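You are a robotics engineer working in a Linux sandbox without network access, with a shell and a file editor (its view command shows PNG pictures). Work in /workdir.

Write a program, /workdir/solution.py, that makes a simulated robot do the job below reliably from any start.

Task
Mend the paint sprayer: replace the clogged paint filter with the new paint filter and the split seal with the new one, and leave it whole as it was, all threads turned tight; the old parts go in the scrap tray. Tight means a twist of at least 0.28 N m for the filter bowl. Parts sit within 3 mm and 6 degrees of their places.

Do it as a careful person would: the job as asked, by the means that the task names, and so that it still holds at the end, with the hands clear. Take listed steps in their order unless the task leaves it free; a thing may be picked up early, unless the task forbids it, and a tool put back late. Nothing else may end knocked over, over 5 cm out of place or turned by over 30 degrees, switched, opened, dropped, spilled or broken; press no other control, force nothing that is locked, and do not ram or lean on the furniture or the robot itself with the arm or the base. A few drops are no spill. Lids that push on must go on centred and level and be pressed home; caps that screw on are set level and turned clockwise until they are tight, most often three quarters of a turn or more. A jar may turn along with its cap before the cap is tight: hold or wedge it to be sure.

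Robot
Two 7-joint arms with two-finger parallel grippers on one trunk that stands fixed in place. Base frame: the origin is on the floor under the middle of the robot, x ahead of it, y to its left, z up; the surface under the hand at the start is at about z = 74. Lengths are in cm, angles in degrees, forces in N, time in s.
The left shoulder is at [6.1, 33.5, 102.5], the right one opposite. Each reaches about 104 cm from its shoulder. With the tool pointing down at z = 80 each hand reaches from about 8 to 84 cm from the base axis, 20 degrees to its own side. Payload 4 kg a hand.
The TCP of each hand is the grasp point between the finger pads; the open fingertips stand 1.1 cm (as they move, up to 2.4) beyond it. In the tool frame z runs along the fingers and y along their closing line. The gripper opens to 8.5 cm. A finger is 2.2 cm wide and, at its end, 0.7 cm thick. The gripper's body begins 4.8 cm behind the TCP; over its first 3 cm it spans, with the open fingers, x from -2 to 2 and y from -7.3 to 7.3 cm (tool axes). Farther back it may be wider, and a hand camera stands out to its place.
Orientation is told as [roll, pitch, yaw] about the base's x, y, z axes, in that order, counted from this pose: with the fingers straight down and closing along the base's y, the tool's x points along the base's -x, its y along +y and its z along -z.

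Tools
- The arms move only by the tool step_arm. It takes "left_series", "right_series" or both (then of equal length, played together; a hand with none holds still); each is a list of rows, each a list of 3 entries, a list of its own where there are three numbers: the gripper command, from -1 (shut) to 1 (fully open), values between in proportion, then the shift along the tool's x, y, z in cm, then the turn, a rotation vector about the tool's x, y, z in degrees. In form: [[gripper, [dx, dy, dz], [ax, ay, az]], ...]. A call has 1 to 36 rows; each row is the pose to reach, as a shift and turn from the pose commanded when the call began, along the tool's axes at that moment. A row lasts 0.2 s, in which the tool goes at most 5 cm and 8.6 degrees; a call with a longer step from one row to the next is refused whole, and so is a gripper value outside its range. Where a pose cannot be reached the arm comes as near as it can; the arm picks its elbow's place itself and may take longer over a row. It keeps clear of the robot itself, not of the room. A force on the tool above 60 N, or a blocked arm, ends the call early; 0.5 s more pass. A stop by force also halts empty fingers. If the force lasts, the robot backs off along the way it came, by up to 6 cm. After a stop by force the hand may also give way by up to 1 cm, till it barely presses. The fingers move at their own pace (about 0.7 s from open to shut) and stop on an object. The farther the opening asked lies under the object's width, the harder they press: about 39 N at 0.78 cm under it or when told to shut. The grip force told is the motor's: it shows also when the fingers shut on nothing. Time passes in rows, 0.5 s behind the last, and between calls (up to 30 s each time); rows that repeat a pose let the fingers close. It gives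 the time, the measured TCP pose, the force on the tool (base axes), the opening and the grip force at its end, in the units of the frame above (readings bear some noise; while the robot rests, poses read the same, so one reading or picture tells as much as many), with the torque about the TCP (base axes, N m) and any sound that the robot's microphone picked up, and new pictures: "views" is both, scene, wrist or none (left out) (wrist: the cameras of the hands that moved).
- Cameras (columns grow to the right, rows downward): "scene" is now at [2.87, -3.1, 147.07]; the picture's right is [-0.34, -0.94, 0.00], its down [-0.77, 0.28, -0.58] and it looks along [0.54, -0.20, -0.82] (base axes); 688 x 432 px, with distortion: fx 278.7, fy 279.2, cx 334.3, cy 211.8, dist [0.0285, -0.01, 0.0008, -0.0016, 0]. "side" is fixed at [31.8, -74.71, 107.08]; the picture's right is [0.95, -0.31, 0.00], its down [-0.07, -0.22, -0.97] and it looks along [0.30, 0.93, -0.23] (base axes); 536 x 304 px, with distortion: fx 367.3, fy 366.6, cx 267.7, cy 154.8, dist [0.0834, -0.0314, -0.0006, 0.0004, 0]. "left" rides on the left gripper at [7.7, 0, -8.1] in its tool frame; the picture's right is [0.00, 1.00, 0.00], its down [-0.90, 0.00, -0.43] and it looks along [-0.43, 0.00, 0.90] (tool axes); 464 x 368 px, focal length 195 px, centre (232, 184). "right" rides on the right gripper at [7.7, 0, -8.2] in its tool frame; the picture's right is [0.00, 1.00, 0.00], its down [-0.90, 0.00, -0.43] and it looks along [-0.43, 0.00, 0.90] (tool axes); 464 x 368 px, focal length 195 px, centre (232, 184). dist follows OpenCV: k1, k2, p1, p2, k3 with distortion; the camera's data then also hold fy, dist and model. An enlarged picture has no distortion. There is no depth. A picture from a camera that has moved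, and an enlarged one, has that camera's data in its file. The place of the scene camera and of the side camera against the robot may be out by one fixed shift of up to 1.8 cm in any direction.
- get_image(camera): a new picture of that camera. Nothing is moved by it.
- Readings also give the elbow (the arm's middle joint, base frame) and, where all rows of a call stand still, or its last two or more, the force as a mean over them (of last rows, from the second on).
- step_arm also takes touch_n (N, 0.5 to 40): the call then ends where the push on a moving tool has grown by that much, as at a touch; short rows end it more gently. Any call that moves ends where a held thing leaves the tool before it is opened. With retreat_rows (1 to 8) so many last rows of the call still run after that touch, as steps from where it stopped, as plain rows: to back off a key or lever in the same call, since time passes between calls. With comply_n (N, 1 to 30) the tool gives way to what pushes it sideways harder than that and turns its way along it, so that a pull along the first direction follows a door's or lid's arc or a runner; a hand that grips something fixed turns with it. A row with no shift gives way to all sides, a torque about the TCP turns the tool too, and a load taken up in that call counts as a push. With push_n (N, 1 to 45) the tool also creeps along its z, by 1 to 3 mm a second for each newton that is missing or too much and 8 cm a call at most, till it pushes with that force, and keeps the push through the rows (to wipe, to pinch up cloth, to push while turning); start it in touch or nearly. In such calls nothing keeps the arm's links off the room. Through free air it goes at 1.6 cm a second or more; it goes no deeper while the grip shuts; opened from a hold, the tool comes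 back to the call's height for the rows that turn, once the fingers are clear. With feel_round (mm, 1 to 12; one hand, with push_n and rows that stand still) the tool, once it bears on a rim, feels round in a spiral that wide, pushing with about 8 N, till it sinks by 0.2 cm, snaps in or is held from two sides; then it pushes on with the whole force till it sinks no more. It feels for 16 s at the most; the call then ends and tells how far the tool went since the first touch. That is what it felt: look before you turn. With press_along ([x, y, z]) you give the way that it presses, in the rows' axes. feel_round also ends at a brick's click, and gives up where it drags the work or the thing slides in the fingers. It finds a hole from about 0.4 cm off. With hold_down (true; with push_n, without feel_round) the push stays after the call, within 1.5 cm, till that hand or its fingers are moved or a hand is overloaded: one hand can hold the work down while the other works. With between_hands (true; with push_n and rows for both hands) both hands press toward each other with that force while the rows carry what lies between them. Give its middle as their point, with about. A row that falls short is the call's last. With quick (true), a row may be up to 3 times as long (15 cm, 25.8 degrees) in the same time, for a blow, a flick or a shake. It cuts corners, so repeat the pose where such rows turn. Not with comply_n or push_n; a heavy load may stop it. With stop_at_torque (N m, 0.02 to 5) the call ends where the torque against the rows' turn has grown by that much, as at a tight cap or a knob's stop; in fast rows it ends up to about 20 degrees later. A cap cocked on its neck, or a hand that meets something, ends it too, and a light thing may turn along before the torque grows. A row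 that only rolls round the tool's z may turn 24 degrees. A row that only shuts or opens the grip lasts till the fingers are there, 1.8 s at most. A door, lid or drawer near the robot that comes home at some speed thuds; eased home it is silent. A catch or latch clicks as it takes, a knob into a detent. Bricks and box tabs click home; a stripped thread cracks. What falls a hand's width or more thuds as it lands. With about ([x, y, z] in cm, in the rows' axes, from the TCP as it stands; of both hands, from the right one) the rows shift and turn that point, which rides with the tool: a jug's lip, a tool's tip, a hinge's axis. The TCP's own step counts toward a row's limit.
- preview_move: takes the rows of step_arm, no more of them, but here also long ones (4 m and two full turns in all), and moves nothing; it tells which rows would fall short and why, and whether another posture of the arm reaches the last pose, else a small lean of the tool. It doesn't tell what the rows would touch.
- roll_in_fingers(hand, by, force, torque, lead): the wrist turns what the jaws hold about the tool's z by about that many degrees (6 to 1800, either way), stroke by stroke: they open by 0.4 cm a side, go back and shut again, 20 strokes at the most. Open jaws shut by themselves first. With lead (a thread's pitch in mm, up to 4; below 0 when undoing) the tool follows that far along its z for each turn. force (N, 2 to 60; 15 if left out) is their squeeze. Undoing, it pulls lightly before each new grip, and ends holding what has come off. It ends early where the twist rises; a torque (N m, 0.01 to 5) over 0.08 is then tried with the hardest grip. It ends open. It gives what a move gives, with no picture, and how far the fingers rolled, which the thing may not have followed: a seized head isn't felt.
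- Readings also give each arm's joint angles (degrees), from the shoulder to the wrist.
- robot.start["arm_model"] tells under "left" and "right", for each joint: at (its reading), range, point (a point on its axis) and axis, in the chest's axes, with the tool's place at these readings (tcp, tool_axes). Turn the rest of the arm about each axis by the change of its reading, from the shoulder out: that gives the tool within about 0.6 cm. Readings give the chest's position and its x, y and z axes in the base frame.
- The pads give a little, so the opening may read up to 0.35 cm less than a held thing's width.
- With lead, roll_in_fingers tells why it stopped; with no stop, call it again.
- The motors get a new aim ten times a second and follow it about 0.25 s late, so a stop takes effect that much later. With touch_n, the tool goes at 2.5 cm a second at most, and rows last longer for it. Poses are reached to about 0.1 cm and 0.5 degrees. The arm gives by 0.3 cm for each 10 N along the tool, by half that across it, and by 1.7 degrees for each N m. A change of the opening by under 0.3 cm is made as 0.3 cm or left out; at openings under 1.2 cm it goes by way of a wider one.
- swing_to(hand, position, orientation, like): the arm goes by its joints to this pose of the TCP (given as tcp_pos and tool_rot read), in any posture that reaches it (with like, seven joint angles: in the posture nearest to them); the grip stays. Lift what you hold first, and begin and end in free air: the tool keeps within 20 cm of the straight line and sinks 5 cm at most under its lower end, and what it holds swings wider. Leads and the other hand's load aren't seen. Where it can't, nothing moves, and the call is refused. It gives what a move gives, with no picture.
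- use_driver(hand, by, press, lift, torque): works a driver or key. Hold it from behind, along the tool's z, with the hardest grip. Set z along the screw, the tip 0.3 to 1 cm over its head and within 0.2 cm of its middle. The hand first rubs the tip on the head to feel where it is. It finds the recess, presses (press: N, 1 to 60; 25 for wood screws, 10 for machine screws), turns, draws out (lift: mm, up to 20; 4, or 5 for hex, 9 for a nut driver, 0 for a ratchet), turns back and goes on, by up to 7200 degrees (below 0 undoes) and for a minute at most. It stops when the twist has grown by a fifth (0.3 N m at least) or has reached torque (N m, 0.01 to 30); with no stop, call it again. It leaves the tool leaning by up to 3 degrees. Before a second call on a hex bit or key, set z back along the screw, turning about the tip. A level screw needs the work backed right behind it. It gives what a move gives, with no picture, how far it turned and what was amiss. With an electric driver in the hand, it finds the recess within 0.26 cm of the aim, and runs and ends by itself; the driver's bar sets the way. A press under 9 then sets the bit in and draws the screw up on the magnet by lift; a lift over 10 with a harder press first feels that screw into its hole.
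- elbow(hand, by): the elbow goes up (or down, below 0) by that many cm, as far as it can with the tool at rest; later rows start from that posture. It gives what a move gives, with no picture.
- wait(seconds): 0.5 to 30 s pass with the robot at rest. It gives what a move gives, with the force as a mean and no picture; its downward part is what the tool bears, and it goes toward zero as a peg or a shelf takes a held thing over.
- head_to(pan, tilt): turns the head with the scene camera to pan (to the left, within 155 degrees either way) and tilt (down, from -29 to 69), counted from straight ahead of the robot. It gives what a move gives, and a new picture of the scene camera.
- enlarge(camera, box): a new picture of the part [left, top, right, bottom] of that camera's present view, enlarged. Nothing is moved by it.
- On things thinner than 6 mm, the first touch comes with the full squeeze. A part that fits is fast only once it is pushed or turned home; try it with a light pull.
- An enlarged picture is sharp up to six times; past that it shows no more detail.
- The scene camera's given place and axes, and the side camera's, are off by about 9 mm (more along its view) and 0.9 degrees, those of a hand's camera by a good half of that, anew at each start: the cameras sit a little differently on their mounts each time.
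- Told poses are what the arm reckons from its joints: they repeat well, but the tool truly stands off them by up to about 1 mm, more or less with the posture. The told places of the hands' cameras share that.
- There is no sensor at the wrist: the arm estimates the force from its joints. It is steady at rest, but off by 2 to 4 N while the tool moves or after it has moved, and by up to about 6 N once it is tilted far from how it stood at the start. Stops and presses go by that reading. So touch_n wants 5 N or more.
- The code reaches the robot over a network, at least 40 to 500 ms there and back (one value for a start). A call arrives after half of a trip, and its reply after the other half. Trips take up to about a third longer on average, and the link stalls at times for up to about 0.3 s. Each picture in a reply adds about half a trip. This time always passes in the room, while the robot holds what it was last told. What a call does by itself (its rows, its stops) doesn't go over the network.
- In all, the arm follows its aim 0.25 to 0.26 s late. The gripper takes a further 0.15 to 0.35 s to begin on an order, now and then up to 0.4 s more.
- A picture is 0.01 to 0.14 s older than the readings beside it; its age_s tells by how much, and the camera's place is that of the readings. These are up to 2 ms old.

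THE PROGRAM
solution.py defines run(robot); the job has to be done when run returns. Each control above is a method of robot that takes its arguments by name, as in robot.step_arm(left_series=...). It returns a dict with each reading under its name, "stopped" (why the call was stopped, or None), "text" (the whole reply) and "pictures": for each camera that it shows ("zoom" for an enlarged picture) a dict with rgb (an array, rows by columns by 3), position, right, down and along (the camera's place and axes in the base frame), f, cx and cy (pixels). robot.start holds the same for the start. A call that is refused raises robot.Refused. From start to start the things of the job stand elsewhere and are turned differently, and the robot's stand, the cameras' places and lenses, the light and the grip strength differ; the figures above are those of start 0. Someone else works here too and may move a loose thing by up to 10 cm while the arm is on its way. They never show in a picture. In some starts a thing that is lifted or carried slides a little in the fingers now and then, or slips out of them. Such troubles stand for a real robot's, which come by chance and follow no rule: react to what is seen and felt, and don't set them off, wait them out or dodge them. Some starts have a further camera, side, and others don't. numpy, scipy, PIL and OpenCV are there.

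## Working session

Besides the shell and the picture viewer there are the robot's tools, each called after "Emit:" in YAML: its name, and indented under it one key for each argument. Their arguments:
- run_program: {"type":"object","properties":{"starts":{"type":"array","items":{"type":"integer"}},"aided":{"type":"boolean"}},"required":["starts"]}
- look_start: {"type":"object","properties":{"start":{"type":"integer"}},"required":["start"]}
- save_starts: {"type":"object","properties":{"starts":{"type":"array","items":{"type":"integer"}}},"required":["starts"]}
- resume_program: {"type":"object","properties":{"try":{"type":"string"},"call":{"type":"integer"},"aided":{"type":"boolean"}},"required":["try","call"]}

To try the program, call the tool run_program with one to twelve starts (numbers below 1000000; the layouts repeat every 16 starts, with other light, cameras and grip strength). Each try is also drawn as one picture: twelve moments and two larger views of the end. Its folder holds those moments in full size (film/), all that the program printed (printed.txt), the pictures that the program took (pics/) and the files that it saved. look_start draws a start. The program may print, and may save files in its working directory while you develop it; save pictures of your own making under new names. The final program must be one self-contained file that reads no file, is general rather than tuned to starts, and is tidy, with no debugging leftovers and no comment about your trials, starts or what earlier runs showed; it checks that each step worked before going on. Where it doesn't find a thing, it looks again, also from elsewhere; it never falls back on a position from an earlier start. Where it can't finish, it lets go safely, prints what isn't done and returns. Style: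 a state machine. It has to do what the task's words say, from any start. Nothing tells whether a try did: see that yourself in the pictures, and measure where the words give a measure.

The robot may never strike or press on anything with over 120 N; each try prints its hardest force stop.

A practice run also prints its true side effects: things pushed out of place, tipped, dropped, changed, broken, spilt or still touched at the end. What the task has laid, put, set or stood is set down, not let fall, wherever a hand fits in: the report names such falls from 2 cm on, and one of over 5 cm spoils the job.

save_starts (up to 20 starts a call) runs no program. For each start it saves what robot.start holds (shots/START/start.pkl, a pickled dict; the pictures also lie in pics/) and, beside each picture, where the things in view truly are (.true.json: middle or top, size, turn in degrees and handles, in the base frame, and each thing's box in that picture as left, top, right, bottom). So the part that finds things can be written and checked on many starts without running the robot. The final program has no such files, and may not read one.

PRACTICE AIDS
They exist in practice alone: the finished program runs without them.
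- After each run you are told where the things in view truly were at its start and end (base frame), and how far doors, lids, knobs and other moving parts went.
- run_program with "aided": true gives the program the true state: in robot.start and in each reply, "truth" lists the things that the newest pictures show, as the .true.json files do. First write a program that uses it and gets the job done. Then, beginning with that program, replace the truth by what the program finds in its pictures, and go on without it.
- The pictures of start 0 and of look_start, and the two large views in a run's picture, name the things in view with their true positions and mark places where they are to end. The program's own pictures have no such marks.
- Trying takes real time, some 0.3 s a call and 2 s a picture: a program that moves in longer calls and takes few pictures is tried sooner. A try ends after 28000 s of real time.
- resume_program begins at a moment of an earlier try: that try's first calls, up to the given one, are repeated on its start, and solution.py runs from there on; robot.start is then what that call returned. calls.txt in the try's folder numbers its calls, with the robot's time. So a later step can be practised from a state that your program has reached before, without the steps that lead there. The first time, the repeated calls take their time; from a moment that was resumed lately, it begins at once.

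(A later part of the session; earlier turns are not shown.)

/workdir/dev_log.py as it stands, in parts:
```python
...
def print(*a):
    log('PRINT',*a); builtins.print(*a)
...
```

Emit:
run_program:
  starts: [1100,1101,1102,1103,1104,1105,1106,1107,1108,1109,1110,1111]
  aided: false

```text
start 1100: the program ran to its end; ended at 675 s after 199 calls; force stops 0; side effects: none; picture: runs/081_start1100/film.png
truly, at the start (base frame, cm): new seal middle [66.5, -12.5, 76.6], turned 180.0 degrees; new paint filter middle [66.0, 4.1, 77.6], turned -125.0 degrees; filter bowl middle [59.0, 0.0, 84.6], turned -90.0 degrees; scrap tray top [52.1, -20.4, 74.4], turned -78.0 degrees; scrap tray middle [52.1, -20.4, 75.5], turned -78.0 degrees; tub of joint compound middle [52.0, -62.0, 93.5], turned -76.0 degrees; countertop sample middle [55.0, 34.5, 74.9], turned 3.0 degrees
truly, at the end (base frame, cm): new seal middle [59.0, -0.1, 81.0], turned -148.0 degrees; new paint filter middle [59.0, 0.0, 84.4], turned -124.0 degrees; filter bowl middle [59.0, 0.0, 84.6], turned -99.0 degrees; clogged paint filter middle [53.9, -22.0, 75.6], turned 12.0 degrees; split seal middle [49.0, -21.1, 74.6], turned -150.0 degrees; scrap tray top [52.1, -20.4, 74.4], turned -78.0 degrees; tub of joint compound middle [52.0, -62.0, 93.5], turned -76.0 degrees; brown mailer right front ear middle [49.8, 52.7, 74.1], turned to -0.0 degrees (shut 90.0, open 0.0); countertop sample middle [55.0, 34.5, 74.9], turned 3.0 degrees; brown mailer right inner wall middle [59.0, 44.8, 74.1], turned to 0.0 degrees (shut 90.0, open 0.0); brown mailer right wall top middle [59.0, 48.3, 74.1], turned to 0.0 degrees (shut 90.0, open 0.0); brown mailer right outer wall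 middle [59.0, 51.9, 74.1], turned to 0.0 degrees (shut 90.0, open 0.0); cup of water middle [51.0, -82.0, 93.5], turned -86.0 degrees; brown mailer front wall middle [49.7, 65.0, 74.1], turned to 0.0 degrees (shut 90.0, open 0.0); compound mixer paddle middle [75.7, -67.0, 126.9], turned to -0.0 degrees (shut 0.0, open 360.0); brown mailer middle [59.0, 65.0, 74.1], turned -90.0 degrees
truly, parts that move: compound mixer paddle turns from 0 (shut) to 360 (open) degrees: -0 at the start, -0 to -0 on the way, -0 at the end; brown mailer right front ear turns from 90 (shut) to 0 (open) degrees: -0 at the start, -0 to -0 on the way, -0 at the end; brown mailer right inner wall turns from 90 (shut) to 0 (open) degrees: 0 at the start, 0 to 0 on the way, 0 at the end; brown mailer right wall top turns from 90 (shut) to 0 (open) degrees: 0 at the start, 0 to 0 on the way, 0 at the end; brown mailer right outer wall turns from 90 (shut) to 0 (open) degrees: 0 at the start, 0 to 0 on the way, 0 at the end; brown mailer front wall turns from 90 (shut) to 0 (open) degrees: 0 at the start, 0 to 0 on the way, 0 at the end; brown mailer right back ear turns from 90 (shut) to 0 (open) degrees: 0 at the start, 0 to 0 on the way, 0 at the end; brown mailer right lid wing turns from 90 (shut) to 0 (open) degrees: 0 at the start, 0 to 0 on the way, 0 at the end
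The sprayer is mended.

start 1101: the program ran to its end; ended at 711 s after 214 calls; force stops 0; side effects: none; picture: runs/081_start1101/film.png
truly, at the start (base frame, cm): new seal middle [71.5, -2.5, 76.6], turned 180.0 degrees; new paint filter middle [71.7, -11.1, 77.6], turned 119.0 degrees; filter bowl middle [64.0, 10.0, 84.6], turned -90.0 degrees; scrap tray top [58.0, -11.3, 74.4], turned -110.0 degrees; tub of joint compound middle [57.0, -52.0, 93.5], turned -76.0 degrees; scrap tray middle [58.0, -11.3, 75.5], turned -110.0 degrees
truly, at the end (base frame, cm): new seal middle [64.0, 10.0, 81.0], turned -150.0 degrees; new paint filter middle [64.0, 10.0, 84.4], turned 148.0 degrees; filter bowl middle [64.0, 10.0, 84.6], turned -99.0 degrees; clogged paint filter middle [56.6, -12.5, 75.6], turned -19.0 degrees; split seal middle [61.3, -11.4, 74.6], turned -75.0 degrees; scrap tray top [58.0, -11.3, 74.4], turned -110.0 degrees; tub of joint compound middle [57.0, -52.0, 93.5], turned -76.0 degrees; cup of water middle [56.0, -72.0, 93.5], turned -86.0 degrees; countertop sample middle [60.0, 44.5, 74.9], turned 3.0 degrees; compound mixer paddle middle [80.7, -57.0, 126.9], turned to -0.0 degrees (shut 0.0, open 360.0); brown mailer right front ear middle [54.8, 62.7, 74.1], turned to -0.0 degrees (shut 90.0, open 0.0); brown mailer right inner wall middle [64.0, 54.8, 74.1], turned to 0.0 degrees (shut 90.0, open 0.0); brown mailer right wall top middle [64.0, 58.3, 74.1], turned to 0.0 degrees (shut 90.0, open 0.0)
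truly, parts that move: compound mixer paddle turns from 0 (shut) to 360 (open) degrees: -0 at the start, -0 to -0 on the way, -0 at the end; brown mailer right front ear turns from 90 (shut) to 0 (open) degrees: -0 at the start, -0 to -0 on the way, -0 at the end; brown mailer right inner wall turns from 90 (shut) to 0 (open) degrees: 0 at the start, 0 to 0 on the way, 0 at the end; brown mailer right wall top turns from 90 (shut) to 0 (open) degrees: 0 at the start, 0 to 0 on the way, 0 at the end; brown mailer right outer wall turns from 90 (shut) to 0 (open) degrees: 0 at the start, 0 to 0 on the way, 0 at the end; brown mailer right back ear turns from 90 (shut) to 0 (open) degrees: 0 at the start, 0 to 0 on the way, 0 at the end; brown mailer right lid wing turns from 90 (shut) to 0 (open) degrees: 0 at the start, 0 to 0 on the way, 0 at the end; brown mailer back wall turns from 90 (shut) to 0 (open) degrees: -0 at the start, -0 to -0 on the way, -0 at the end
The sprayer is mended.

start 1102: the program ran to its end; ended at 659 s after 227 calls; force stops 0; side effects: none; picture: runs/081_start1102/film.png
truly, at the start (base frame, cm): new seal middle [66.5, -7.5, 76.6], turned 180.0 degrees; new paint filter middle [67.7, -15.0, 77.6], turned -88.0 degrees; filter bowl middle [59.0, 5.0, 84.6], turned -90.0 degrees; scrap tray top [54.4, -8.5, 74.4], turned -105.0 degrees
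truly, at the end (base frame, cm): new seal middle [59.1, 5.0, 81.0], turned -121.0 degrees; new paint filter middle [59.0, 4.9, 84.4], turned -61.0 degrees; filter bowl middle [59.0, 5.0, 84.6], turned -99.0 degrees; clogged paint filter middle [56.0, -7.9, 75.6], turned -105.0 degrees; split seal middle [53.4, -11.5, 74.6], turned -150.0 degrees; scrap tray top [54.4, -8.5, 74.4], turned -105.0 degrees; tub of joint compound middle [52.0, -57.0, 93.5], turned -76.0 degrees; cup of water middle [51.0, -77.0, 93.5], turned -86.0 degrees; countertop sample middle [55.0, 39.5, 74.9], turned 3.0 degrees; brown mailer right front ear middle [49.8, 57.7, 74.1], turned to -0.0 degrees (shut 90.0, open 0.0); compound mixer paddle middle [75.7, -62.0, 126.9], turned to -0.0 degrees (shut 0.0, open 360.0); brown mailer right inner wall middle [59.0, 49.8, 74.1], turned to 0.0 degrees (shut 90.0, open 0.0); brown mailer right wall top middle [59.0, 53.3, 74.1], turned to 0.0 degrees (shut 90.0, open 0.0); brown mailer right outer wall middle [59.0, 56.9, 74.1], turned to 0.0 degrees (shut 90.0, open 0.0); brown mailer front wall middle [49.7, 70.0, 74.1], turned to 0.0 degrees (shut 90.0, open 0.0)
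truly, parts that move: compound mixer paddle turns from 0 (shut) to 360 (open) degrees: -0 at the start, -0 to -0 on the way, -0 at the end; brown mailer right front ear turns from 90 (shut) to 0 (open) degrees: -0 at the start, -0 to -0 on the way, -0 at the end; brown mailer right inner wall turns from 90 (shut) to 0 (open) degrees: 0 at the start, 0 to 0 on the way, 0 at the end; brown mailer right wall top turns from 90 (shut) to 0 (open) degrees: 0 at the start, 0 to 0 on the way, 0 at the end; brown mailer right outer wall turns from 90 (shut) to 0 (open) degrees: 0 at the start, 0 to 0 on the way, 0 at the end; brown mailer front wall turns from 90 (shut) to 0 (open) degrees: 0 at the start, 0 to 0 on the way, 0 at the end; brown mailer right back ear turns from 90 (shut) to 0 (open) degrees: 0 at the start, 0 to 0 on the way, 0 at the end; brown mailer right lid wing turns from 90 (shut) to 0 (open) degrees: 0 at the start, 0 to 0 on the way, 0 at the end
The sprayer is mended.

start 1103: the program ran to its end; ended at 668 s after 218 calls; force stops 0; side effects: none; picture: runs/081_start1103/film.png
truly, at the start (base frame, cm): new seal middle [66.5, -7.5, 76.6], turned -180.0 degrees; new paint filter middle [72.9, -15.9, 77.6], turned 67.0 degrees; filter bowl middle [59.0, 5.0, 84.6], turned -90.0 degrees; scrap tray top [54.8, -17.9, 74.4], turned -101.0 degrees; tub of joint compound middle [52.0, -57.0, 93.5], turned -76.0 degrees; scrap tray middle [54.8, -17.9, 75.5], turned -101.0 degrees
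truly, at the end (base frame, cm): new seal middle [59.0, 5.0, 81.0], turned 180.0 degrees; new paint filter middle [59.0, 5.0, 84.4], turned 82.0 degrees; filter bowl middle [59.0, 5.0, 84.6], turned -99.0 degrees; clogged paint filter middle [56.0, -20.0, 75.6], turned -12.0 degrees; split seal middle [51.7, -17.6, 74.6], turned -75.0 degrees; scrap tray top [54.8, -17.9, 74.4], turned -101.0 degrees; tub of joint compound middle [52.0, -57.0, 93.5], turned -76.0 degrees; cup of water middle [51.0, -77.0, 93.5], turned -86.0 degrees; countertop sample middle [55.0, 39.5, 74.9], turned 3.0 degrees; brown mailer right front ear middle [49.7, 57.8, 74.1], turned to -0.0 degrees (shut 90.0, open 0.0); compound mixer paddle middle [75.8, -62.0, 126.9], turned to -0.0 degrees (shut 0.0, open 360.0); brown mailer right inner wall middle [59.0, 49.8, 74.1], turned to 0.0 degrees (shut 90.0, open 0.0); brown mailer right wall top middle [59.0, 53.3, 74.1], turned to 0.0 degrees (shut 90.0, open 0.0); brown mailer right outer wall middle [59.0, 56.9, 74.1], turned to 0.0 degrees (shut 90.0, open 0.0); brown mailer front wall middle [49.6, 70.0, 74.1], turned to 0.0 degrees (shut 90.0, open 0.0)
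truly, parts that move: compound mixer paddle turns from 0 (shut) to 360 (open) degrees: -0 at the start, -0 to -0 on the way, -0 at the end; brown mailer right front ear turns from 90 (shut) to 0 (open) degrees: -0 at the start, -0 to -0 on the way, -0 at the end; brown mailer right inner wall turns from 90 (shut) to 0 (open) degrees: 0 at the start, 0 to 0 on the way, 0 at the end; brown mailer right wall top turns from 90 (shut) to 0 (open) degrees: 0 at the start, 0 to 0 on the way, 0 at the end; brown mailer right outer wall turns from 90 (shut) to 0 (open) degrees: 0 at the start, 0 to 0 on the way, 0 at the end; brown mailer front wall turns from 90 (shut) to 0 (open) degrees: 0 at the start, 0 to 0 on the way, 0 at the end; brown mailer right back ear turns from 90 (shut) to 0 (open) degrees: 0 at the start, 0 to 0 on the way, 0 at the end; brown mailer right lid wing turns from 90 (shut) to 0 (open) degrees: 0 at the start, 0 to 0 on the way, 0 at the end
The sprayer is mended.

start 1104: the program ran to its end; ended at 710 s after 227 calls; force stops 0; side effects: none; picture: runs/081_start1104/film.png
truly, at the start (base frame, cm): new seal middle [66.5, -7.5, 76.6], turned 180.0 degrees; new paint filter middle [60.7, -2.3, 77.6], turned 95.0 degrees; filter bowl middle [59.0, 5.0, 84.6], turned -90.0 degrees; scrap tray top [50.8, -17.5, 74.4], turned -93.0 degrees; scrap tray middle [50.8, -17.5, 75.5], turned -93.0 degrees; tub of joint compound middle [52.0, -57.0, 93.5], turned -76.0 degrees
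truly, at the end (base frame, cm): new seal middle [59.1, 5.0, 81.0], turned -151.0 degrees; new paint filter middle [59.0, 5.0, 84.4], turned 110.0 degrees; filter bowl middle [59.0, 5.0, 84.6], turned 78.0 degrees; clogged paint filter middle [52.0, -19.3, 75.6], turned 177.0 degrees; split seal middle [47.6, -17.4, 74.6], turned -91.0 degrees; scrap tray top [50.8, -17.5, 74.4], turned -93.0 degrees; tub of joint compound middle [52.0, -57.0, 93.5], turned -76.0 degrees; cup of water middle [51.0, -77.0, 93.5], turned -86.0 degrees; countertop sample middle [55.0, 39.5, 74.9], turned 3.0 degrees; brown mailer right front ear middle [49.8, 57.7, 74.1], turned to -0.0 degrees (shut 90.0, open 0.0); compound mixer paddle middle [75.7, -62.0, 126.9], turned to -0.0 degrees (shut 0.0, open 360.0); brown mailer right inner wall middle [59.0, 49.8, 74.1], turned to 0.0 degrees (shut 90.0, open 0.0); brown mailer right wall top middle [59.0, 53.3, 74.1], turned to 0.0 degrees (shut 90.0, open 0.0); brown mailer right outer wall middle [59.0, 56.9, 74.1], turned to 0.0 degrees (shut 90.0, open 0.0); brown mailer front wall middle [49.7, 70.0, 74.1], turned to 0.0 degrees (shut 90.0, open 0.0)
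truly, parts that move: compound mixer paddle turns from 0 (shut) to 360 (open) degrees: -0 at the start, -0 to -0 on the way, -0 at the end; brown mailer right front ear turns from 90 (shut) to 0 (open) degrees: -0 at the start, -0 to -0 on the way, -0 at the end; brown mailer right inner wall turns from 90 (shut) to 0 (open) degrees: 0 at the start, 0 to 0 on the way, 0 at the end; brown mailer right wall top turns from 90 (shut) to 0 (open) degrees: 0 at the start, 0 to 0 on the way, 0 at the end; brown mailer right outer wall turns from 90 (shut) to 0 (open) degrees: 0 at the start, 0 to 0 on the way, 0 at the end; brown mailer front wall turns from 90 (shut) to 0 (open) degrees: 0 at the start, 0 to 0 on the way, 0 at the end
The sprayer is mended.

start 1105: the program ran to its end; ended at 697 s after 218 calls; force stops 0; side effects: none; picture: runs/081_start1105/film.png
truly, at the start (base frame, cm): new seal middle [66.5, -7.5, 76.6], turned 180.0 degrees; new paint filter middle [65.7, 1.5, 77.6], turned -12.0 degrees; filter bowl middle [59.0, 5.0, 84.6], turned -90.0 degrees; scrap tray top [51.6, -6.8, 74.4], turned -175.0 degrees; scrap tray middle [51.6, -6.8, 75.5], turned -175.0 degrees; countertop sample middle [55.0, 39.5, 74.9], turned 3.0 degrees
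truly, at the end (base frame, cm): new seal middle [58.9, 5.0, 81.0], turned -176.0 degrees; new paint filter middle [59.0, 5.0, 84.4], turned 3.0 degrees; filter bowl middle [59.0, 5.0, 84.6], turned -88.0 degrees; clogged paint filter middle [50.2, -8.7, 75.6], turned -174.0 degrees; split seal middle [54.6, -6.4, 74.6], turned 135.0 degrees; scrap tray top [51.6, -6.8, 74.4], turned -175.0 degrees; tub of joint compound middle [52.0, -57.0, 93.5], turned -76.0 degrees; cup of water middle [51.0, -77.0, 93.5], turned -86.0 degrees; countertop sample middle [55.0, 39.5, 74.9], turned 3.0 degrees; brown mailer right front ear middle [49.8, 57.7, 74.1], turned to -0.0 degrees (shut 90.0, open 0.0); compound mixer paddle middle [75.7, -62.0, 126.9], turned to -0.0 degrees (shut 0.0, open 360.0); brown mailer right inner wall middle [59.0, 49.8, 74.1], turned to 0.0 degrees (shut 90.0, open 0.0); brown mailer right wall top middle [59.0, 53.3, 74.1], turned to 0.0 degrees (shut 90.0, open 0.0); brown mailer right outer wall middle [59.0, 56.9, 74.1], turned to 0.0 degrees (shut 90.0, open 0.0); brown mailer front wall middle [49.7, 70.0, 74.1], turned to 0.0 degrees (shut 90.0, open 0.0)
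truly, parts that move: compound mixer paddle turns from 0 (shut) to 360 (open) degrees: -0 at the start, -0 to -0 on the way, -0 at the end; brown mailer right front ear turns from 90 (shut) to 0 (open) degrees: -0 at the start, -0 to -0 on the way, -0 at the end; brown mailer right inner wall turns from 90 (shut) to 0 (open) degrees: 0 at the start, 0 to 0 on the way, 0 at the end; brown mailer right wall top turns from 90 (shut) to 0 (open) degrees: 0 at the start, 0 to 0 on the way, 0 at the end; brown mailer right outer wall turns from 90 (shut) to 0 (open) degrees: 0 at the start, 0 to 0 on the way, 0 at the end; brown mailer front wall turns from 90 (shut) to 0 (open) degrees: 0 at the start, 0 to 0 on the way, 0 at the end; brown mailer right back ear turns from 90 (shut) to 0 (open) degrees: 0 at the start, 0 to 0 on the way, 0 at the end
The sprayer is mended.

start 1106: the program ran to its end; ended at 709 s after 226 calls; force stops 0; side effects: none; picture: runs/081_start1106/film.png
truly, at the start (base frame, cm): new seal middle [66.5, -2.5, 76.6], turned 180.0 degrees; new paint filter middle [75.7, -11.0, 77.6], turned -57.0 degrees; filter bowl middle [59.0, 10.0, 84.6], turned -90.0 degrees; scrap tray top [71.1, 11.4, 74.4], turned 90.0 degrees; countertop sample middle [55.0, 44.5, 74.9], turned 3.0 degrees
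truly, at the end (base frame, cm): new seal middle [59.0, 9.9, 81.0], turned -165.0 degrees; new paint filter middle [59.0, 9.9, 84.4], turned -28.0 degrees; filter bowl middle [59.0, 10.0, 84.6], turned -88.0 degrees; clogged paint filter middle [69.9, 13.0, 75.6], turned 179.0 degrees; split seal middle [73.9, 10.3, 74.6], turned 0.0 degrees; scrap tray top [71.1, 11.4, 74.4], turned 90.0 degrees; tub of joint compound middle [52.0, -52.0, 93.5], turned -76.0 degrees; cup of water middle [51.0, -72.0, 93.5], turned -86.0 degrees; compound mixer paddle middle [75.7, -57.0, 126.9], turned to -0.0 degrees (shut 0.0, open 360.0); countertop sample middle [55.0, 44.5, 74.9], turned 3.0 degrees; brown mailer right front ear middle [49.8, 62.7, 74.1], turned to -0.0 degrees (shut 90.0, open 0.0); brown mailer right inner wall middle [59.0, 54.8, 74.1], turned to 0.0 degrees (shut 90.0, open 0.0); brown mailer right wall top middle [59.0, 58.3, 74.1], turned to 0.0 degrees (shut 90.0, open 0.0); brown mailer right outer wall middle [59.0, 61.9, 74.1], turned to 0.0 degrees (shut 90.0, open 0.0)
truly, parts that move: compound mixer paddle turns from 0 (shut) to 360 (open) degrees: -0 at the start, -0 to -0 on the way, -0 at the end; brown mailer right front ear turns from 90 (shut) to 0 (open) degrees: -0 at the start, -0 to -0 on the way, -0 at the end; brown mailer right inner wall turns from 90 (shut) to 0 (open) degrees: 0 at the start, 0 to 0 on the way, 0 at the end; brown mailer right wall top turns from 90 (shut) to 0 (open) degrees: 0 at the start, 0 to 0 on the way, 0 at the end; brown mailer right outer wall turns from 90 (shut) to 0 (open) degrees: 0 at the start, 0 to 0 on the way, 0 at the end; brown mailer right back ear turns from 90 (shut) to 0 (open) degrees: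 0 at the start, 0 to 0 on the way, 0 at the end; brown mailer right lid wing turns from 90 (shut) to 0 (open) degrees: 0 at the start, 0 to 0 on the way, 0 at the end
The sprayer is mended.

start 1107: the program ran to its end; ended at 659 s after 223 calls; force stops 0; side effects: none; picture: runs/081_start1107/film.png
truly, at the start (base frame, cm): new seal middle [66.5, -12.5, 76.6], turned -180.0 degrees; new paint filter middle [75.6, -0.6, 77.6], turned 28.0 degrees; filter bowl middle [59.0, 0.0, 84.6], turned -90.0 degrees; scrap tray top [61.3, -25.2, 74.4], turned -122.0 degrees; scrap tray middle [61.3, -25.2, 75.5], turned -122.0 degrees
truly, at the end (base frame, cm): new seal middle [59.0, 0.0, 81.0], turned 164.0 degrees; new paint filter middle [59.0, 0.0, 84.4], turned 14.0 degrees; filter bowl middle [59.0, 0.0, 84.6], turned -87.0 degrees; clogged paint filter middle [63.1, -25.4, 75.6], turned -122.0 degrees; split seal middle [59.6, -27.8, 74.6], turned -163.0 degrees; scrap tray top [61.3, -25.2, 74.4], turned -122.0 degrees; tub of joint compound middle [52.0, -62.0, 93.5], turned -76.0 degrees; brown mailer right front ear middle [49.7, 52.8, 74.1], turned to -0.0 degrees (shut 90.0, open 0.0); countertop sample middle [55.0, 34.5, 74.9], turned 3.0 degrees; brown mailer right inner wall middle [59.0, 44.8, 74.1], turned to 0.0 degrees (shut 90.0, open 0.0); brown mailer right wall top middle [59.0, 48.3, 74.1], turned to 0.0 degrees (shut 90.0, open 0.0); brown mailer right outer wall middle [59.0, 51.9, 74.1], turned to 0.0 degrees (shut 90.0, open 0.0); cup of water middle [51.0, -82.0, 93.5], turned -86.0 degrees; brown mailer front wall middle [49.6, 65.0, 74.1], turned to 0.0 degrees (shut 90.0, open 0.0); brown mailer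 middle [59.0, 65.0, 74.1], turned -90.0 degrees
truly, parts that move: brown mailer right front ear turns from 90 (shut) to 0 (open) degrees: -0 at the start, -0 to -0 on the way, -0 at the end; brown mailer right inner wall turns from 90 (shut) to 0 (open) degrees: 0 at the start, 0 to 0 on the way, 0 at the end; brown mailer right wall top turns from 90 (shut) to 0 (open) degrees: 0 at the start, 0 to 0 on the way, 0 at the end; brown mailer right outer wall turns from 90 (shut) to 0 (open) degrees: 0 at the start, 0 to 0 on the way, 0 at the end; brown mailer front wall turns from 90 (shut) to 0 (open) degrees: 0 at the start, 0 to 0 on the way, 0 at the end
The sprayer is mended.

start 1108: the program ran to its end; ended at 646 s after 214 calls; force stops 0; side effects: none; picture: runs/081_start1108/film.png
truly, at the start (base frame, cm): new seal middle [66.5, -7.5, 76.6], turned 180.0 degrees; new paint filter middle [72.0, 1.2, 75.2], turned 1.0 degrees; filter bowl middle [59.0, 5.0, 84.6], turned -90.0 degrees; scrap tray top [52.1, -17.2, 74.4], turned -82.0 degrees; scrap tray middle [52.1, -17.2, 75.5], turned -82.0 degrees; tub of joint compound middle [52.0, -57.0, 93.5], turned -76.0 degrees
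truly, at the end (base frame, cm): 
truly, parts that move: compound mixer paddle turns from 0 (shut) to 360 (open) degrees: -0 at the start, -0 to -0 on the way, -0 at the end; brown mailer right front ear turns from 90 (shut) to 0 (open) degrees: -0 at the start, -0 to -0 on the way, -0 at the end; brown mailer right inner wall turns from 90 (shut) to 0 (open) degrees: 0 at the start, 0 to 0 on the way, 0 at the end; brown mailer right wall top turns from 90 (shut) to 0 (open) degrees: 0 at the start, 0 to 0 on the way, 0 at the end; brown mailer right outer wall turns from 90 (shut) to 0 (open) degrees: 0 at the start, 0 to 0 on the way, 0 at the end; brown mailer front wall turns from 90 (shut) to 0 (open) degrees: 0 at the start, 0 to 0 on the way, 0 at the end
The sprayer is mended.

start 1109: the program ran to its end; ended at 682 s after 227 calls; force stops 0; side effects: none; picture: runs/081_start1109/film.png
truly, at the start (base frame, cm): new seal middle [66.5, -12.5, 76.6], turned 180.0 degrees; new paint filter middle [51.5, 1.6, 77.6], turned -99.0 degrees; filter bowl middle [59.0, 0.0, 84.6], turned -90.0 degrees; scrap tray top [53.1, -11.7, 74.4], turned -98.0 degrees; countertop sample middle [55.0, 34.5, 74.9], turned 3.0 degrees; scrap tray middle [53.1, -11.7, 75.5], turned -98.0 degrees
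truly, at the end (base frame, cm): new seal middle [59.1, 0.0, 81.0], turned -151.0 degrees; new paint filter middle [59.0, 0.0, 84.4], turned -114.0 degrees; filter bowl middle [59.0, 0.0, 84.6], turned -100.0 degrees; clogged paint filter middle [54.4, -13.8, 75.6], turned 82.0 degrees; split seal middle [53.3, -8.9, 74.6], turned -99.0 degrees; scrap tray top [53.2, -11.7, 74.4], turned -98.0 degrees; tub of joint compound middle [52.0, -62.0, 93.5], turned -76.0 degrees; brown mailer right front ear middle [49.8, 52.7, 74.1], turned to -0.0 degrees (shut 90.0, open 0.0); countertop sample middle [55.0, 34.5, 74.9], turned 3.0 degrees; brown mailer right inner wall middle [59.0, 44.8, 74.1], turned to 0.0 degrees (shut 90.0, open 0.0); brown mailer right wall top middle [59.0, 48.3, 74.1], turned to 0.0 degrees (shut 90.0, open 0.0); brown mailer right outer wall middle [59.0, 51.9, 74.1], turned to 0.0 degrees (shut 90.0, open 0.0); cup of water middle [51.0, -82.0, 93.5], turned -86.0 degrees; compound mixer paddle middle [75.7, -67.0, 126.9], turned to -0.0 degrees (shut 0.0, open 360.0); brown mailer front wall middle [49.7, 65.0, 74.1], turned to 0.0 degrees (shut 90.0, open 0.0); brown mailer middle [59.0, 65.0, 74.1], turned -90.0 degrees
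truly, parts that move: compound mixer paddle turns from 0 (shut) to 360 (open) degrees: -0 at the start, -0 to -0 on the way, -0 at the end; brown mailer right front ear turns from 90 (shut) to 0 (open) degrees: -0 at the start, -0 to -0 on the way, -0 at the end; brown mailer right inner wall turns from 90 (shut) to 0 (open) degrees: 0 at the start, 0 to 0 on the way, 0 at the end; brown mailer right wall top turns from 90 (shut) to 0 (open) degrees: 0 at the start, 0 to 0 on the way, 0 at the end; brown mailer right outer wall turns from 90 (shut) to 0 (open) degrees: 0 at the start, 0 to 0 on the way, 0 at the end; brown mailer front wall turns from 90 (shut) to 0 (open) degrees: 0 at the start, 0 to 0 on the way, 0 at the end; brown mailer right back ear turns from 90 (shut) to 0 (open) degrees: 0 at the start, 0 to 0 on the way, 0 at the end; brown mailer right lid wing turns from 90 (shut) to 0 (open) degrees: 0 at the start, 0 to 0 on the way, 0 at the end
The sprayer is mended.

start 1110: the program ran to its end; ended at 746 s after 230 calls; force stops 0; side effects: none; picture: runs/081_start1110/film.png
truly, at the start (base frame, cm): new seal middle [66.5, -7.5, 76.6], turned -180.0 degrees; new paint filter middle [80.3, -13.0, 77.6], turned -85.0 degrees; filter bowl middle [59.0, 5.0, 84.6], turned -90.0 degrees; scrap tray top [52.3, -9.9, 74.4], turned -84.0 degrees; tub of joint compound middle [52.0, -57.0, 93.5], turned -76.0 degrees; scrap tray middle [52.3, -9.9, 75.5], turned -84.0 degrees
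truly, at the end (base frame, cm): new seal middle [58.9, 5.0, 81.0], turned -165.0 degrees; new paint filter middle [59.0, 5.0, 84.4], turned -69.0 degrees; filter bowl middle [59.0, 5.0, 84.6], turned -72.0 degrees; clogged paint filter middle [50.7, -11.7, 75.6], turned -173.0 degrees; split seal middle [55.2, -9.7, 74.6], turned -150.0 degrees; scrap tray top [52.3, -9.9, 74.4], turned -84.0 degrees; tub of joint compound middle [52.0, -57.0, 93.5], turned -76.0 degrees; cup of water middle [51.0, -77.0, 93.5], turned -86.0 degrees; countertop sample middle [55.0, 39.5, 74.9], turned 3.0 degrees; brown mailer right front ear middle [49.7, 57.8, 74.1], turned to -0.0 degrees (shut 90.0, open 0.0); brown mailer right inner wall middle [59.0, 49.8, 74.1], turned to 0.0 degrees (shut 90.0, open 0.0); brown mailer right wall top middle [59.0, 53.3, 74.1], turned to 0.0 degrees (shut 90.0, open 0.0); brown mailer right outer wall middle [59.0, 56.9, 74.1], turned to 0.0 degrees (shut 90.0, open 0.0); brown mailer front wall middle [49.6, 70.0, 74.1], turned to 0.0 degrees (shut 90.0, open 0.0)
truly, parts that move: brown mailer right front ear turns from 90 (shut) to 0 (open) degrees: -0 at the start, -0 to -0 on the way, -0 at the end; brown mailer right inner wall turns from 90 (shut) to 0 (open) degrees: 0 at the start, 0 to 0 on the way, 0 at the end; brown mailer right wall top turns from 90 (shut) to 0 (open) degrees: 0 at the start, 0 to 0 on the way, 0 at the end; brown mailer right outer wall turns from 90 (shut) to 0 (open) degrees: 0 at the start, 0 to 0 on the way, 0 at the end; brown mailer front wall turns from 90 (shut) to 0 (open) degrees: 0 at the start, 0 to 0 on the way, 0 at the end; brown mailer right back ear turns from 90 (shut) to 0 (open) degrees: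 0 at the start, 0 to 0 on the way, 0 at the end
The sprayer is mended.

start 1111: the program ran to its end; ended at 655 s after 220 calls; force stops 0; side effects: none; picture: runs/081_start1111/film.png
truly, at the start (base frame, cm): new seal middle [66.5, 12.5, 76.6], turned 180.0 degrees; new paint filter middle [56.6, 32.3, 78.4], turned -32.0 degrees; filter bowl middle [59.0, 25.0, 84.6], turned -90.0 degrees; scrap tray top [53.7, 9.0, 74.4], turned -122.0 degrees; scrap tray middle [53.7, 9.0, 75.5], turned -122.0 degrees; tub of joint compound middle [52.0, -37.0, 93.5], turned -76.0 degrees
truly, at the end (base frame, cm): new seal middle [58.9, 25.0, 81.0], turned 179.0 degrees; new paint filter middle [59.0, 25.0, 84.4], turned -58.0 degrees; filter bowl middle [59.0, 25.0, 84.6], turned -101.0 degrees; clogged paint filter middle [53.9, 6.7, 75.6], turned -34.0 degrees; split seal middle [51.1, 10.5, 74.6], turned -21.0 degrees; scrap tray top [53.7, 9.0, 74.4], turned -122.0 degrees; tub of joint compound middle [52.0, -37.0, 93.5], turned -76.0 degrees; cup of water middle [51.0, -57.0, 93.5], turned -86.0 degrees; compound mixer paddle middle [75.7, -42.0, 126.9], turned to -0.0 degrees (shut 0.0, open 360.0); countertop sample middle [55.0, 59.5, 74.9], turned 3.0 degrees
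truly, parts that move: compound mixer paddle turns from 0 (shut) to 360 (open) degrees: -0 at the start, -0 to -0 on the way, -0 at the end; brown mailer right inner wall turns from 90 (shut) to 0 (open) degrees: 0 at the start, 0 to 0 on the way, 0 at the end; brown mailer right wall top turns from 90 (shut) to 0 (open) degrees: 0 at the start, 0 to 0 on the way, 0 at the end; brown mailer right front ear turns from 90 (shut) to 0 (open) degrees: -0 at the start, -0 to -0 on the way, -0 at the end; brown mailer right outer wall turns from 90 (shut) to 0 (open) degrees: 0 at the start, 0 to 0 on the way, 0 at the end; brown mailer right back ear turns from 90 (shut) to 0 (open) degrees: 0 at the start, 0 to 0 on the way, 0 at the end
The sprayer is mended.
```

View /workdir/runs/081_start1108/film.png

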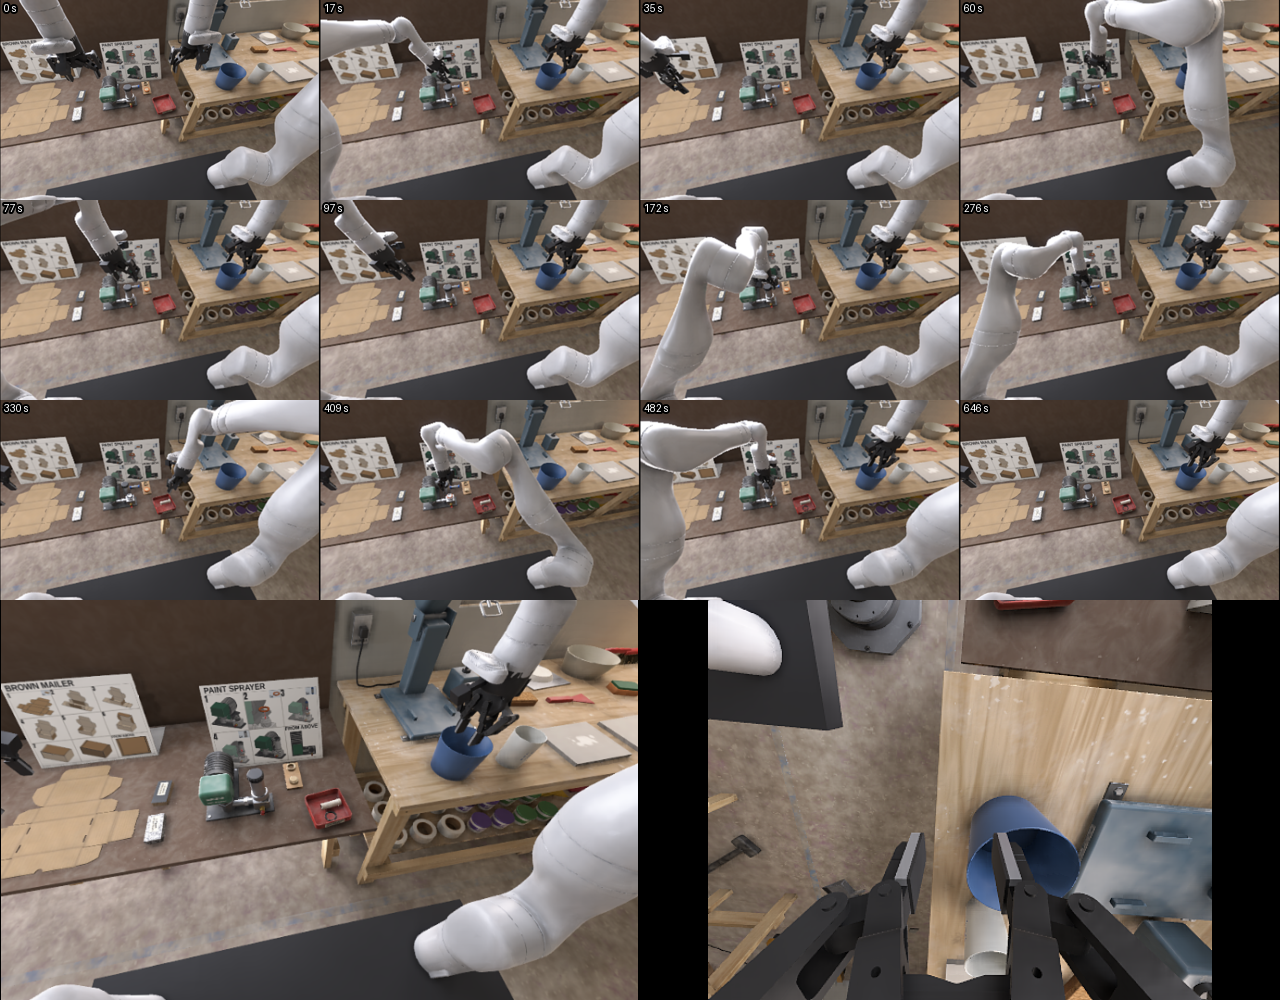

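```bash
cd /workdir && ls runs/081_start1108 runs/081_start1108/film; ls runs/081_start1108/pics | tail -12; for d in runs/081_start*; do echo "== $d: $(cat $d/printed.txt | tr '\n' '|')"; grep -n "roll_in_fingers" $d/calls.txt | tail -3 | cut -c1-420; done
```

```text
runs/081_start1108:
calls.txt
film
film.png
pics
printed.txt
solution.py

runs/081_start1108/film:
00_0s.png
01_17s.png
02_35s.png
03_60s.png
04_77s.png
05_97s.png
06_172s.png
07_276s.png
08_330s.png
09_409s.png
10_482s.png
11_646s.png
200_zoom.json
200_zoom.png
212_zoom.json
212_zoom.png
217_zoom.json
217_zoom.png
225_zoom.json
225_zoom.png
244_zoom.json
244_zoom.png
246_zoom.json
246_zoom.png
== runs/081_start1100: The sprayer is mended.|
191:191 575.4 s roll_in_fingers
192:192 648.1 s roll_in_fingers
193:193 661.2 s roll_in_fingers
== runs/081_start1101: The sprayer is mended.|
200:200 659.6 s roll_in_fingers
201:201 674.1 s roll_in_fingers
202:202 687.3 s roll_in_fingers
== runs/081_start1102: The sprayer is mended.|
219:219 566.4 s roll_in_fingers
220:220 635.6 s roll_in_fingers
221:221 648.2 s roll_in_fingers
== runs/081_start1103: The sprayer is mended.|
210:210 628.9 s roll_in_fingers
211:211 642.7 s roll_in_fingers
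212:212 655.1 s roll_in_fingers
== runs/081_start1104: The sprayer is mended.|
219:219 613.5 s roll_in_fingers
220:220 681.6 s roll_in_fingers
221:221 695.8 s roll_in_fingers
== runs/081_start1105: The sprayer is mended.|
210:210 599.7 s roll_in_fingers
211:211 670.6 s roll_in_fingers
212:212 683.6 s roll_in_fingers
== runs/081_start1106: The sprayer is mended.|
218:218 611.5 s roll_in_fingers
219:219 683.0 s roll_in_fingers
220:220 696.3 s roll_in_fingers
== runs/081_start1107: The sprayer is mended.|
214:214 558.5 s roll_in_fingers
215:215 629.5 s roll_in_fingers
216:216 643.8 s roll_in_fingers
== runs/081_start1108: The sprayer is mended.|
206:206 553.3 s roll_in_fingers
207:207 621.1 s roll_in_fingers
208:208 633.5 s roll_in_fingers
== runs/081_start1109: The sprayer is mended.|
219:219 587.0 s roll_in_fingers
220:220 657.4 s roll_in_fingers
221:221 670.0 s roll_in_fingers
== runs/081_start1110: The sprayer is mended.|
222:222 647.4 s roll_in_fingers
223:223 718.3 s roll_in_fingers
224:224 731.8 s roll_in_fingers
== runs/081_start1111: The sprayer is mended.|
212:212 575.4 s roll_in_fingers
213:213 631.2 s roll_in_fingers
214:214 643.9 s roll_in_fingers
```

```bash
cd /workdir && python - <<'E'
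import glob,cv2,numpy as np
fs=sorted(glob.glob('runs/081_start1108/pics/*_zoom.png'))[-16:]
ims=[]
for f in fs:
    im=cv2.imread(f); im=cv2.resize(im,(400,318),interpolation=cv2.INTER_AREA)
    cv2.putText(im,f.split('/')[-1],(4,16),0,0.55,(0,255,255),2); ims.append(im)
while len(ims)%4: ims.append(np.zeros_like(ims[0]))
cv2.imwrite('check_1108.png',np.vstack([np.hstack(ims[i:i+4]) for i in range(0,len(ims),4)]))
print(fs)
E
sed -n 150,216p runs/081_start1108/calls.txt | tr '\n' ';'; grep -n "def roll_part" -A22 solution.py
```

```text
['runs/081_start1108/pics/092_zoom.png', 'runs/081_start1108/pics/103_zoom.png', 'runs/081_start1108/pics/108_zoom.png', 'runs/081_start1108/pics/134_zoom.png', 'runs/081_start1108/pics/137_zoom.png', 'runs/081_start1108/pics/158_zoom.png', 'runs/081_start1108/pics/161_zoom.png', 'runs/081_start1108/pics/177_zoom.png', 'runs/081_start1108/pics/187_zoom.png', 'runs/081_start1108/pics/192_zoom.png', 'runs/081_start1108/pics/200_zoom.png', 'runs/081_start1108/pics/212_zoom.png', 'runs/081_start1108/pics/217_zoom.png', 'runs/081_start1108/pics/225_zoom.png', 'runs/081_start1108/pics/244_zoom.png', 'runs/081_start1108/pics/246_zoom.png']
150 392.7 s enlarge;151 394.1 s step_arm;152 396.5 s step_arm;153 397.4 s step_arm;154 398.4 s step_arm;155 399.4 s step_arm;156 400.4 s step_arm;157 404.0 s step_arm;158 405.6 s step_arm;159 407.4 s step_arm;160 407.4 s enlarge;161 408.8 s step_arm;162 410.6 s step_arm;163 414.4 s step_arm;164 414.5 s enlarge;165 415.6 s step_arm;166 418.2 s step_arm;167 420.3 s step_arm;168 422.1 s step_arm;169 423.2 s step_arm;170 428.6 s step_arm;171 429.6 s step_arm;172 429.7 s enlarge;173 431.1 s step_arm;174 432.0 s step_arm;175 434.4 s step_arm;176 435.4 s step_arm;177 436.4 s step_arm;178 437.3 s step_arm;179 438.3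 s step_arm;180 442.1 s step_arm;181 443.8 s step_arm;182 445.6 s step_arm;183 445.7 s enlarge;184 447.6 s step_arm;185 452.2 s step_arm;186 456.6 s step_arm;187 456.7 s enlarge;188 459.4 s step_arm;189 460.4 s step_arm;190 462.7 s step_arm;191 464.5 s step_arm;192 465.7 s step_arm;193 468.4 s step_arm;194 469.6 s step_arm;195 469.7 s enlarge;196 472.2 s step_arm;197 473.1 s step_arm;198 474.1 s step_arm;199 475.1 s step_arm;200 479.7 s step_arm;201 480.6 s step_arm;202 481.6 s step_arm;203 482.6 s step_arm;204 483.6 s step_arm;205 487.2 s step_arm;206 553.3 s roll_in_fingers;207 621.1 s roll_in_fingers;208 633.5 s roll_in_fingers;209 635.0 s step_arm;210 636.8 s step_arm;211 636.9 s enlarge;212 640.2 s step_arm;213 640.3 s enlarge;214 646.0 s step_arm;727:    def roll_part(self, degrees, **options):
728-        """Turns the threaded part between the fingers; gives how far they rolled, and why they stopped."""
729-        reply = self.read(self.robot.roll_in_fingers(hand=self.side, by=degrees, force=30,
730-                                                     lead=THREAD_PITCH_MM * int(np.sign(degrees)), **options))
731-        self.grip = min(self.opening / FULL_OPENING * 2 - 1, 1.0)
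732-        return abs(reply["fingers rolled"]), reply["stopped"] or ""
733-
734-    def set_opening(self, width):
735-        self.grip = float(np.clip(width / FULL_OPENING * 2 - 1, -1, 1))
736-        self.follow([self.pose], hold=2)
737-
738-    def holding(self):
739-        """Whether there is a load between the fingers."""
740-        return self.load is not None and -0.6 < self.opening - width_of(self.load) < 0.4
741-
742-    def check_hold(self):
743-        if self.load is not None and not self.holding():
744-            raise Setback(f"the {self.load.name} is not in the fingers")
745-
746-    def unwind(self):
747-        """At rest, takes up the usual posture if the joints stand far from it."""
748-        if np.abs(np.subtract(self.joints, REST_JOINTS)).max() > 70:
749-            self.swing_to_rest()
```

View /workdir/check_1108.png

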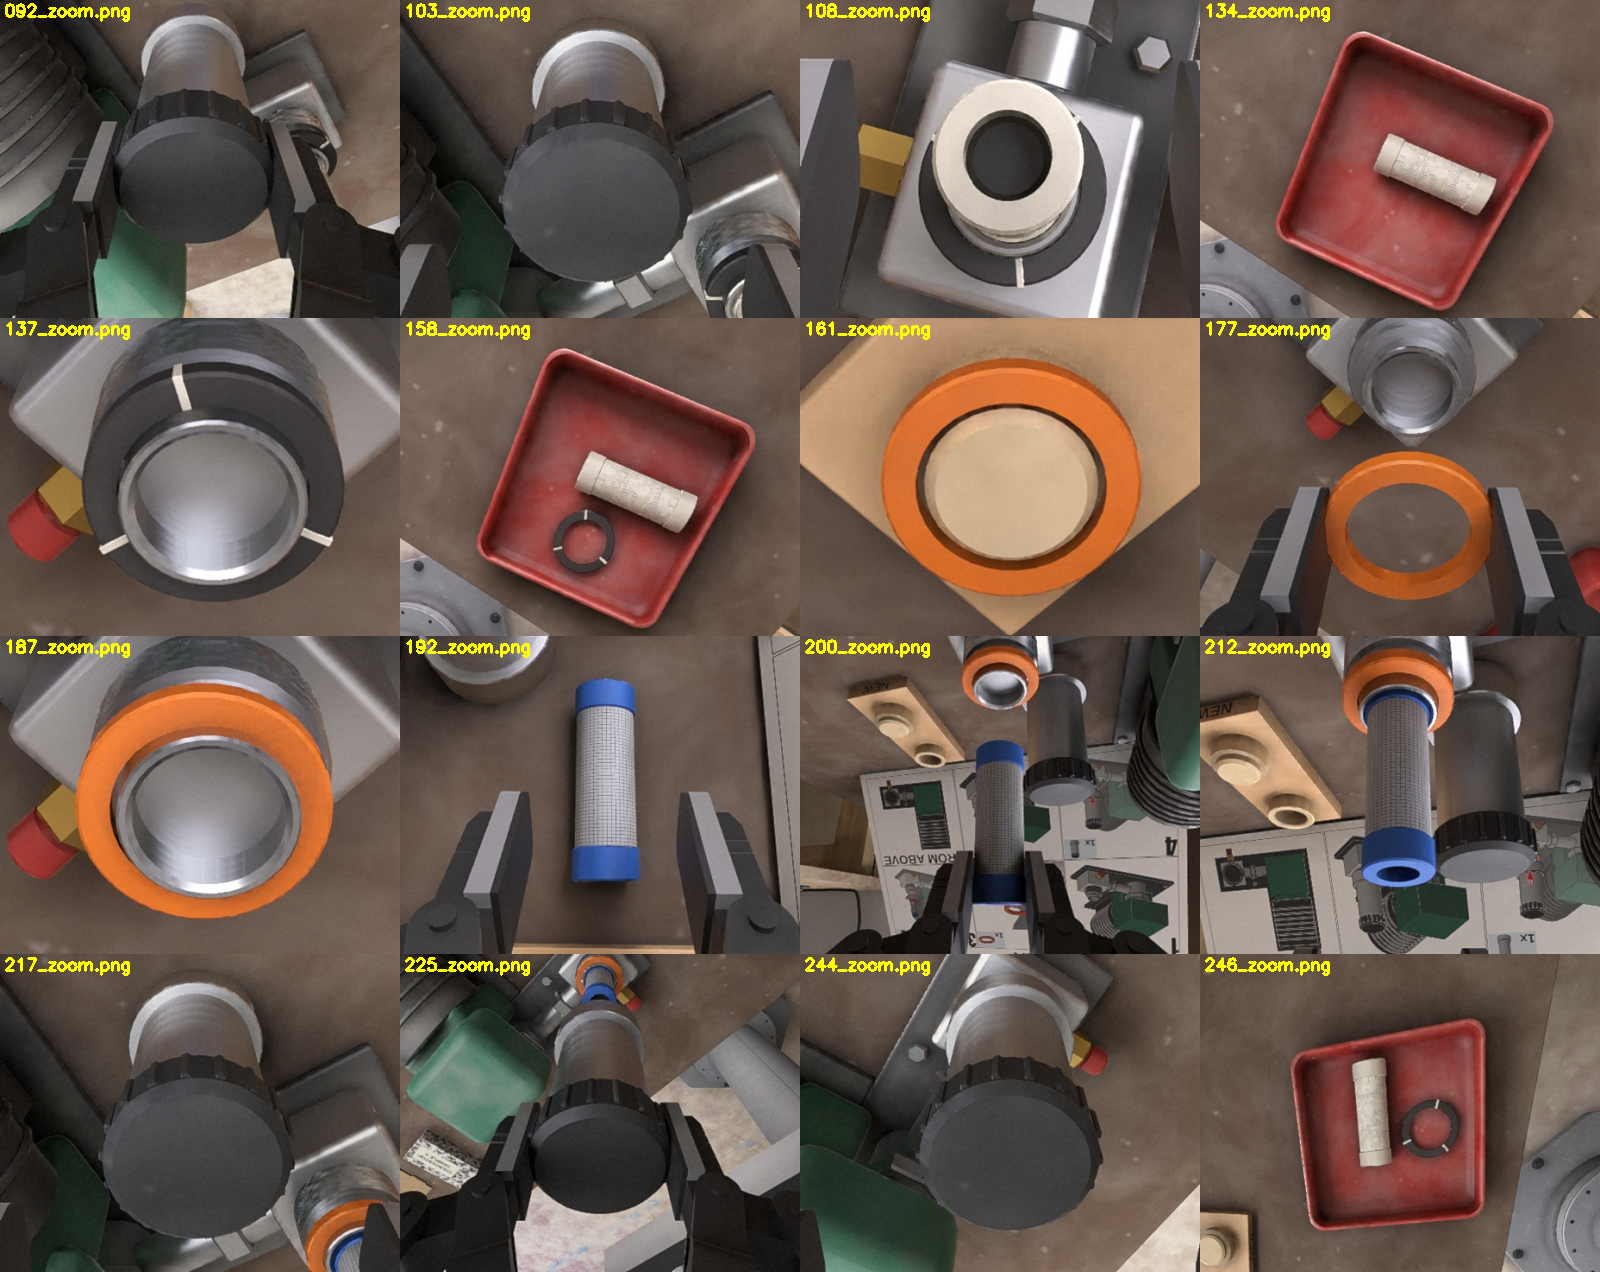

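```bash
cd /workdir && cmp solution.py final_081.py && cat > solution.py <<'E'
def run(robot):
    print(robot.start["text"][:1500])
    robot.get_image(camera="scene")
E
```

```text
(no output)
```

Emit:
resume_program:
  try: "081_start1110"
  call: 224

```text
start 1110: the program ran to its end; ended at 733 s after 1 calls; force stops 0; side effects: none; picture: runs/082_start1110/film.png
truly, at the start (base frame, cm): new seal middle [66.5, -7.5, 76.6], turned -180.0 degrees; new paint filter middle [80.3, -13.0, 77.6], turned -85.0 degrees; filter bowl middle [59.0, 5.0, 84.6], turned -90.0 degrees; scrap tray top [52.3, -9.9, 74.4], turned -84.0 degrees; tub of joint compound middle [52.0, -57.0, 93.5], turned -76.0 degrees; scrap tray middle [52.3, -9.9, 75.5], turned -84.0 degrees
truly, at the end (base frame, cm): new seal middle [58.9, 5.0, 81.0], turned -165.0 degrees; new paint filter middle [59.0, 5.0, 84.4], turned -69.0 degrees; filter bowl middle [59.0, 5.0, 84.6], turned -72.0 degrees; clogged paint filter middle [50.7, -11.7, 75.6], turned -173.0 degrees; split seal middle [55.2, -9.7, 74.6], turned -150.0 degrees; scrap tray top [52.3, -9.9, 74.4], turned -84.0 degrees; scrap tray middle [52.3, -9.9, 75.5], turned -84.0 degrees; tub of joint compound middle [52.0, -57.0, 93.5], turned -76.0 degrees; cup of water middle [51.0, -77.0, 93.5], turned -86.0 degrees; countertop sample middle [55.0, 39.5, 74.9], turned 3.0 degrees; leaflet middle [96.2, -6.6, 87.3], turned -94.0 degrees; door sample middle [70.0, 39.5, 74.9], turned -4.0 degrees
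truly, parts that move: brown mailer right front ear turns from 90 (shut) to 0 (open) degrees: -0 at the start, -0 to -0 on the way, -0 at the end; brown mailer right inner wall turns from 90 (shut) to 0 (open) degrees: 0 at the start, 0 to 0 on the way, 0 at the end; brown mailer right wall top turns from 90 (shut) to 0 (open) degrees: 0 at the start, 0 to 0 on the way, 0 at the end; brown mailer right outer wall turns from 90 (shut) to 0 (open) degrees: 0 at the start, 0 to 0 on the way, 0 at the end; brown mailer front wall turns from 90 (shut) to 0 (open) degrees: 0 at the start, 0 to 0 on the way, 0 at the end; brown mailer right back ear turns from 90 (shut) to 0 (open) degrees: 0 at the start, 0 to 0 on the way, 0 at the end
time: 731.8
left_tcp_pos: [58.97, 5.05, 89.69]
left_tool_rot: [0.0, 0.7, 74.0]
left_contact_force: [0.8, -0.9, -0.8]
left_mean force: [1.08, -0.68, -0.78]
left_wrist_torque: [-0.05, 0.11, 0.1]
left_opening: 7.32
left_grasp_force: 0.0
left_joint angles: [18.0, 48.0, -20.5, 63.7, 15.3, 70.6, 68.9]
left_elbow: [35.8, 24.02, 130.79]
right_tcp_pos: [43.12, -46.03, 110.94]
right_tool_rot: [0.0, 0.2, -84.9]
right_contact_force: [-2.2, -1.9, -0.6]
right_mean force: [-2.28, -1.92, -0.63]
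right_wrist_torque: [0.07, -0.23, -0.03]
right_opening: 4.0
right_grasp_force: 0.0
right_joint angles: [-20.1, 11.0, -0.4, 82.5, -0.1, 86.6, 114.8]
right_elbow: [13.29, -36.31, 143.81]
chest position: [0.01, -0.01, 102.47]
chest axes: [[1.0, 0.0, 0.0], [0.0, 1.0, 0.0], [0.0, 0.0, 1.0]]
head pan, tilt: [-7.0, 56.3]
fingers rolled: 0.0
strokes: 2
stopped: the twist at the wrist rose to the torque asked for
```

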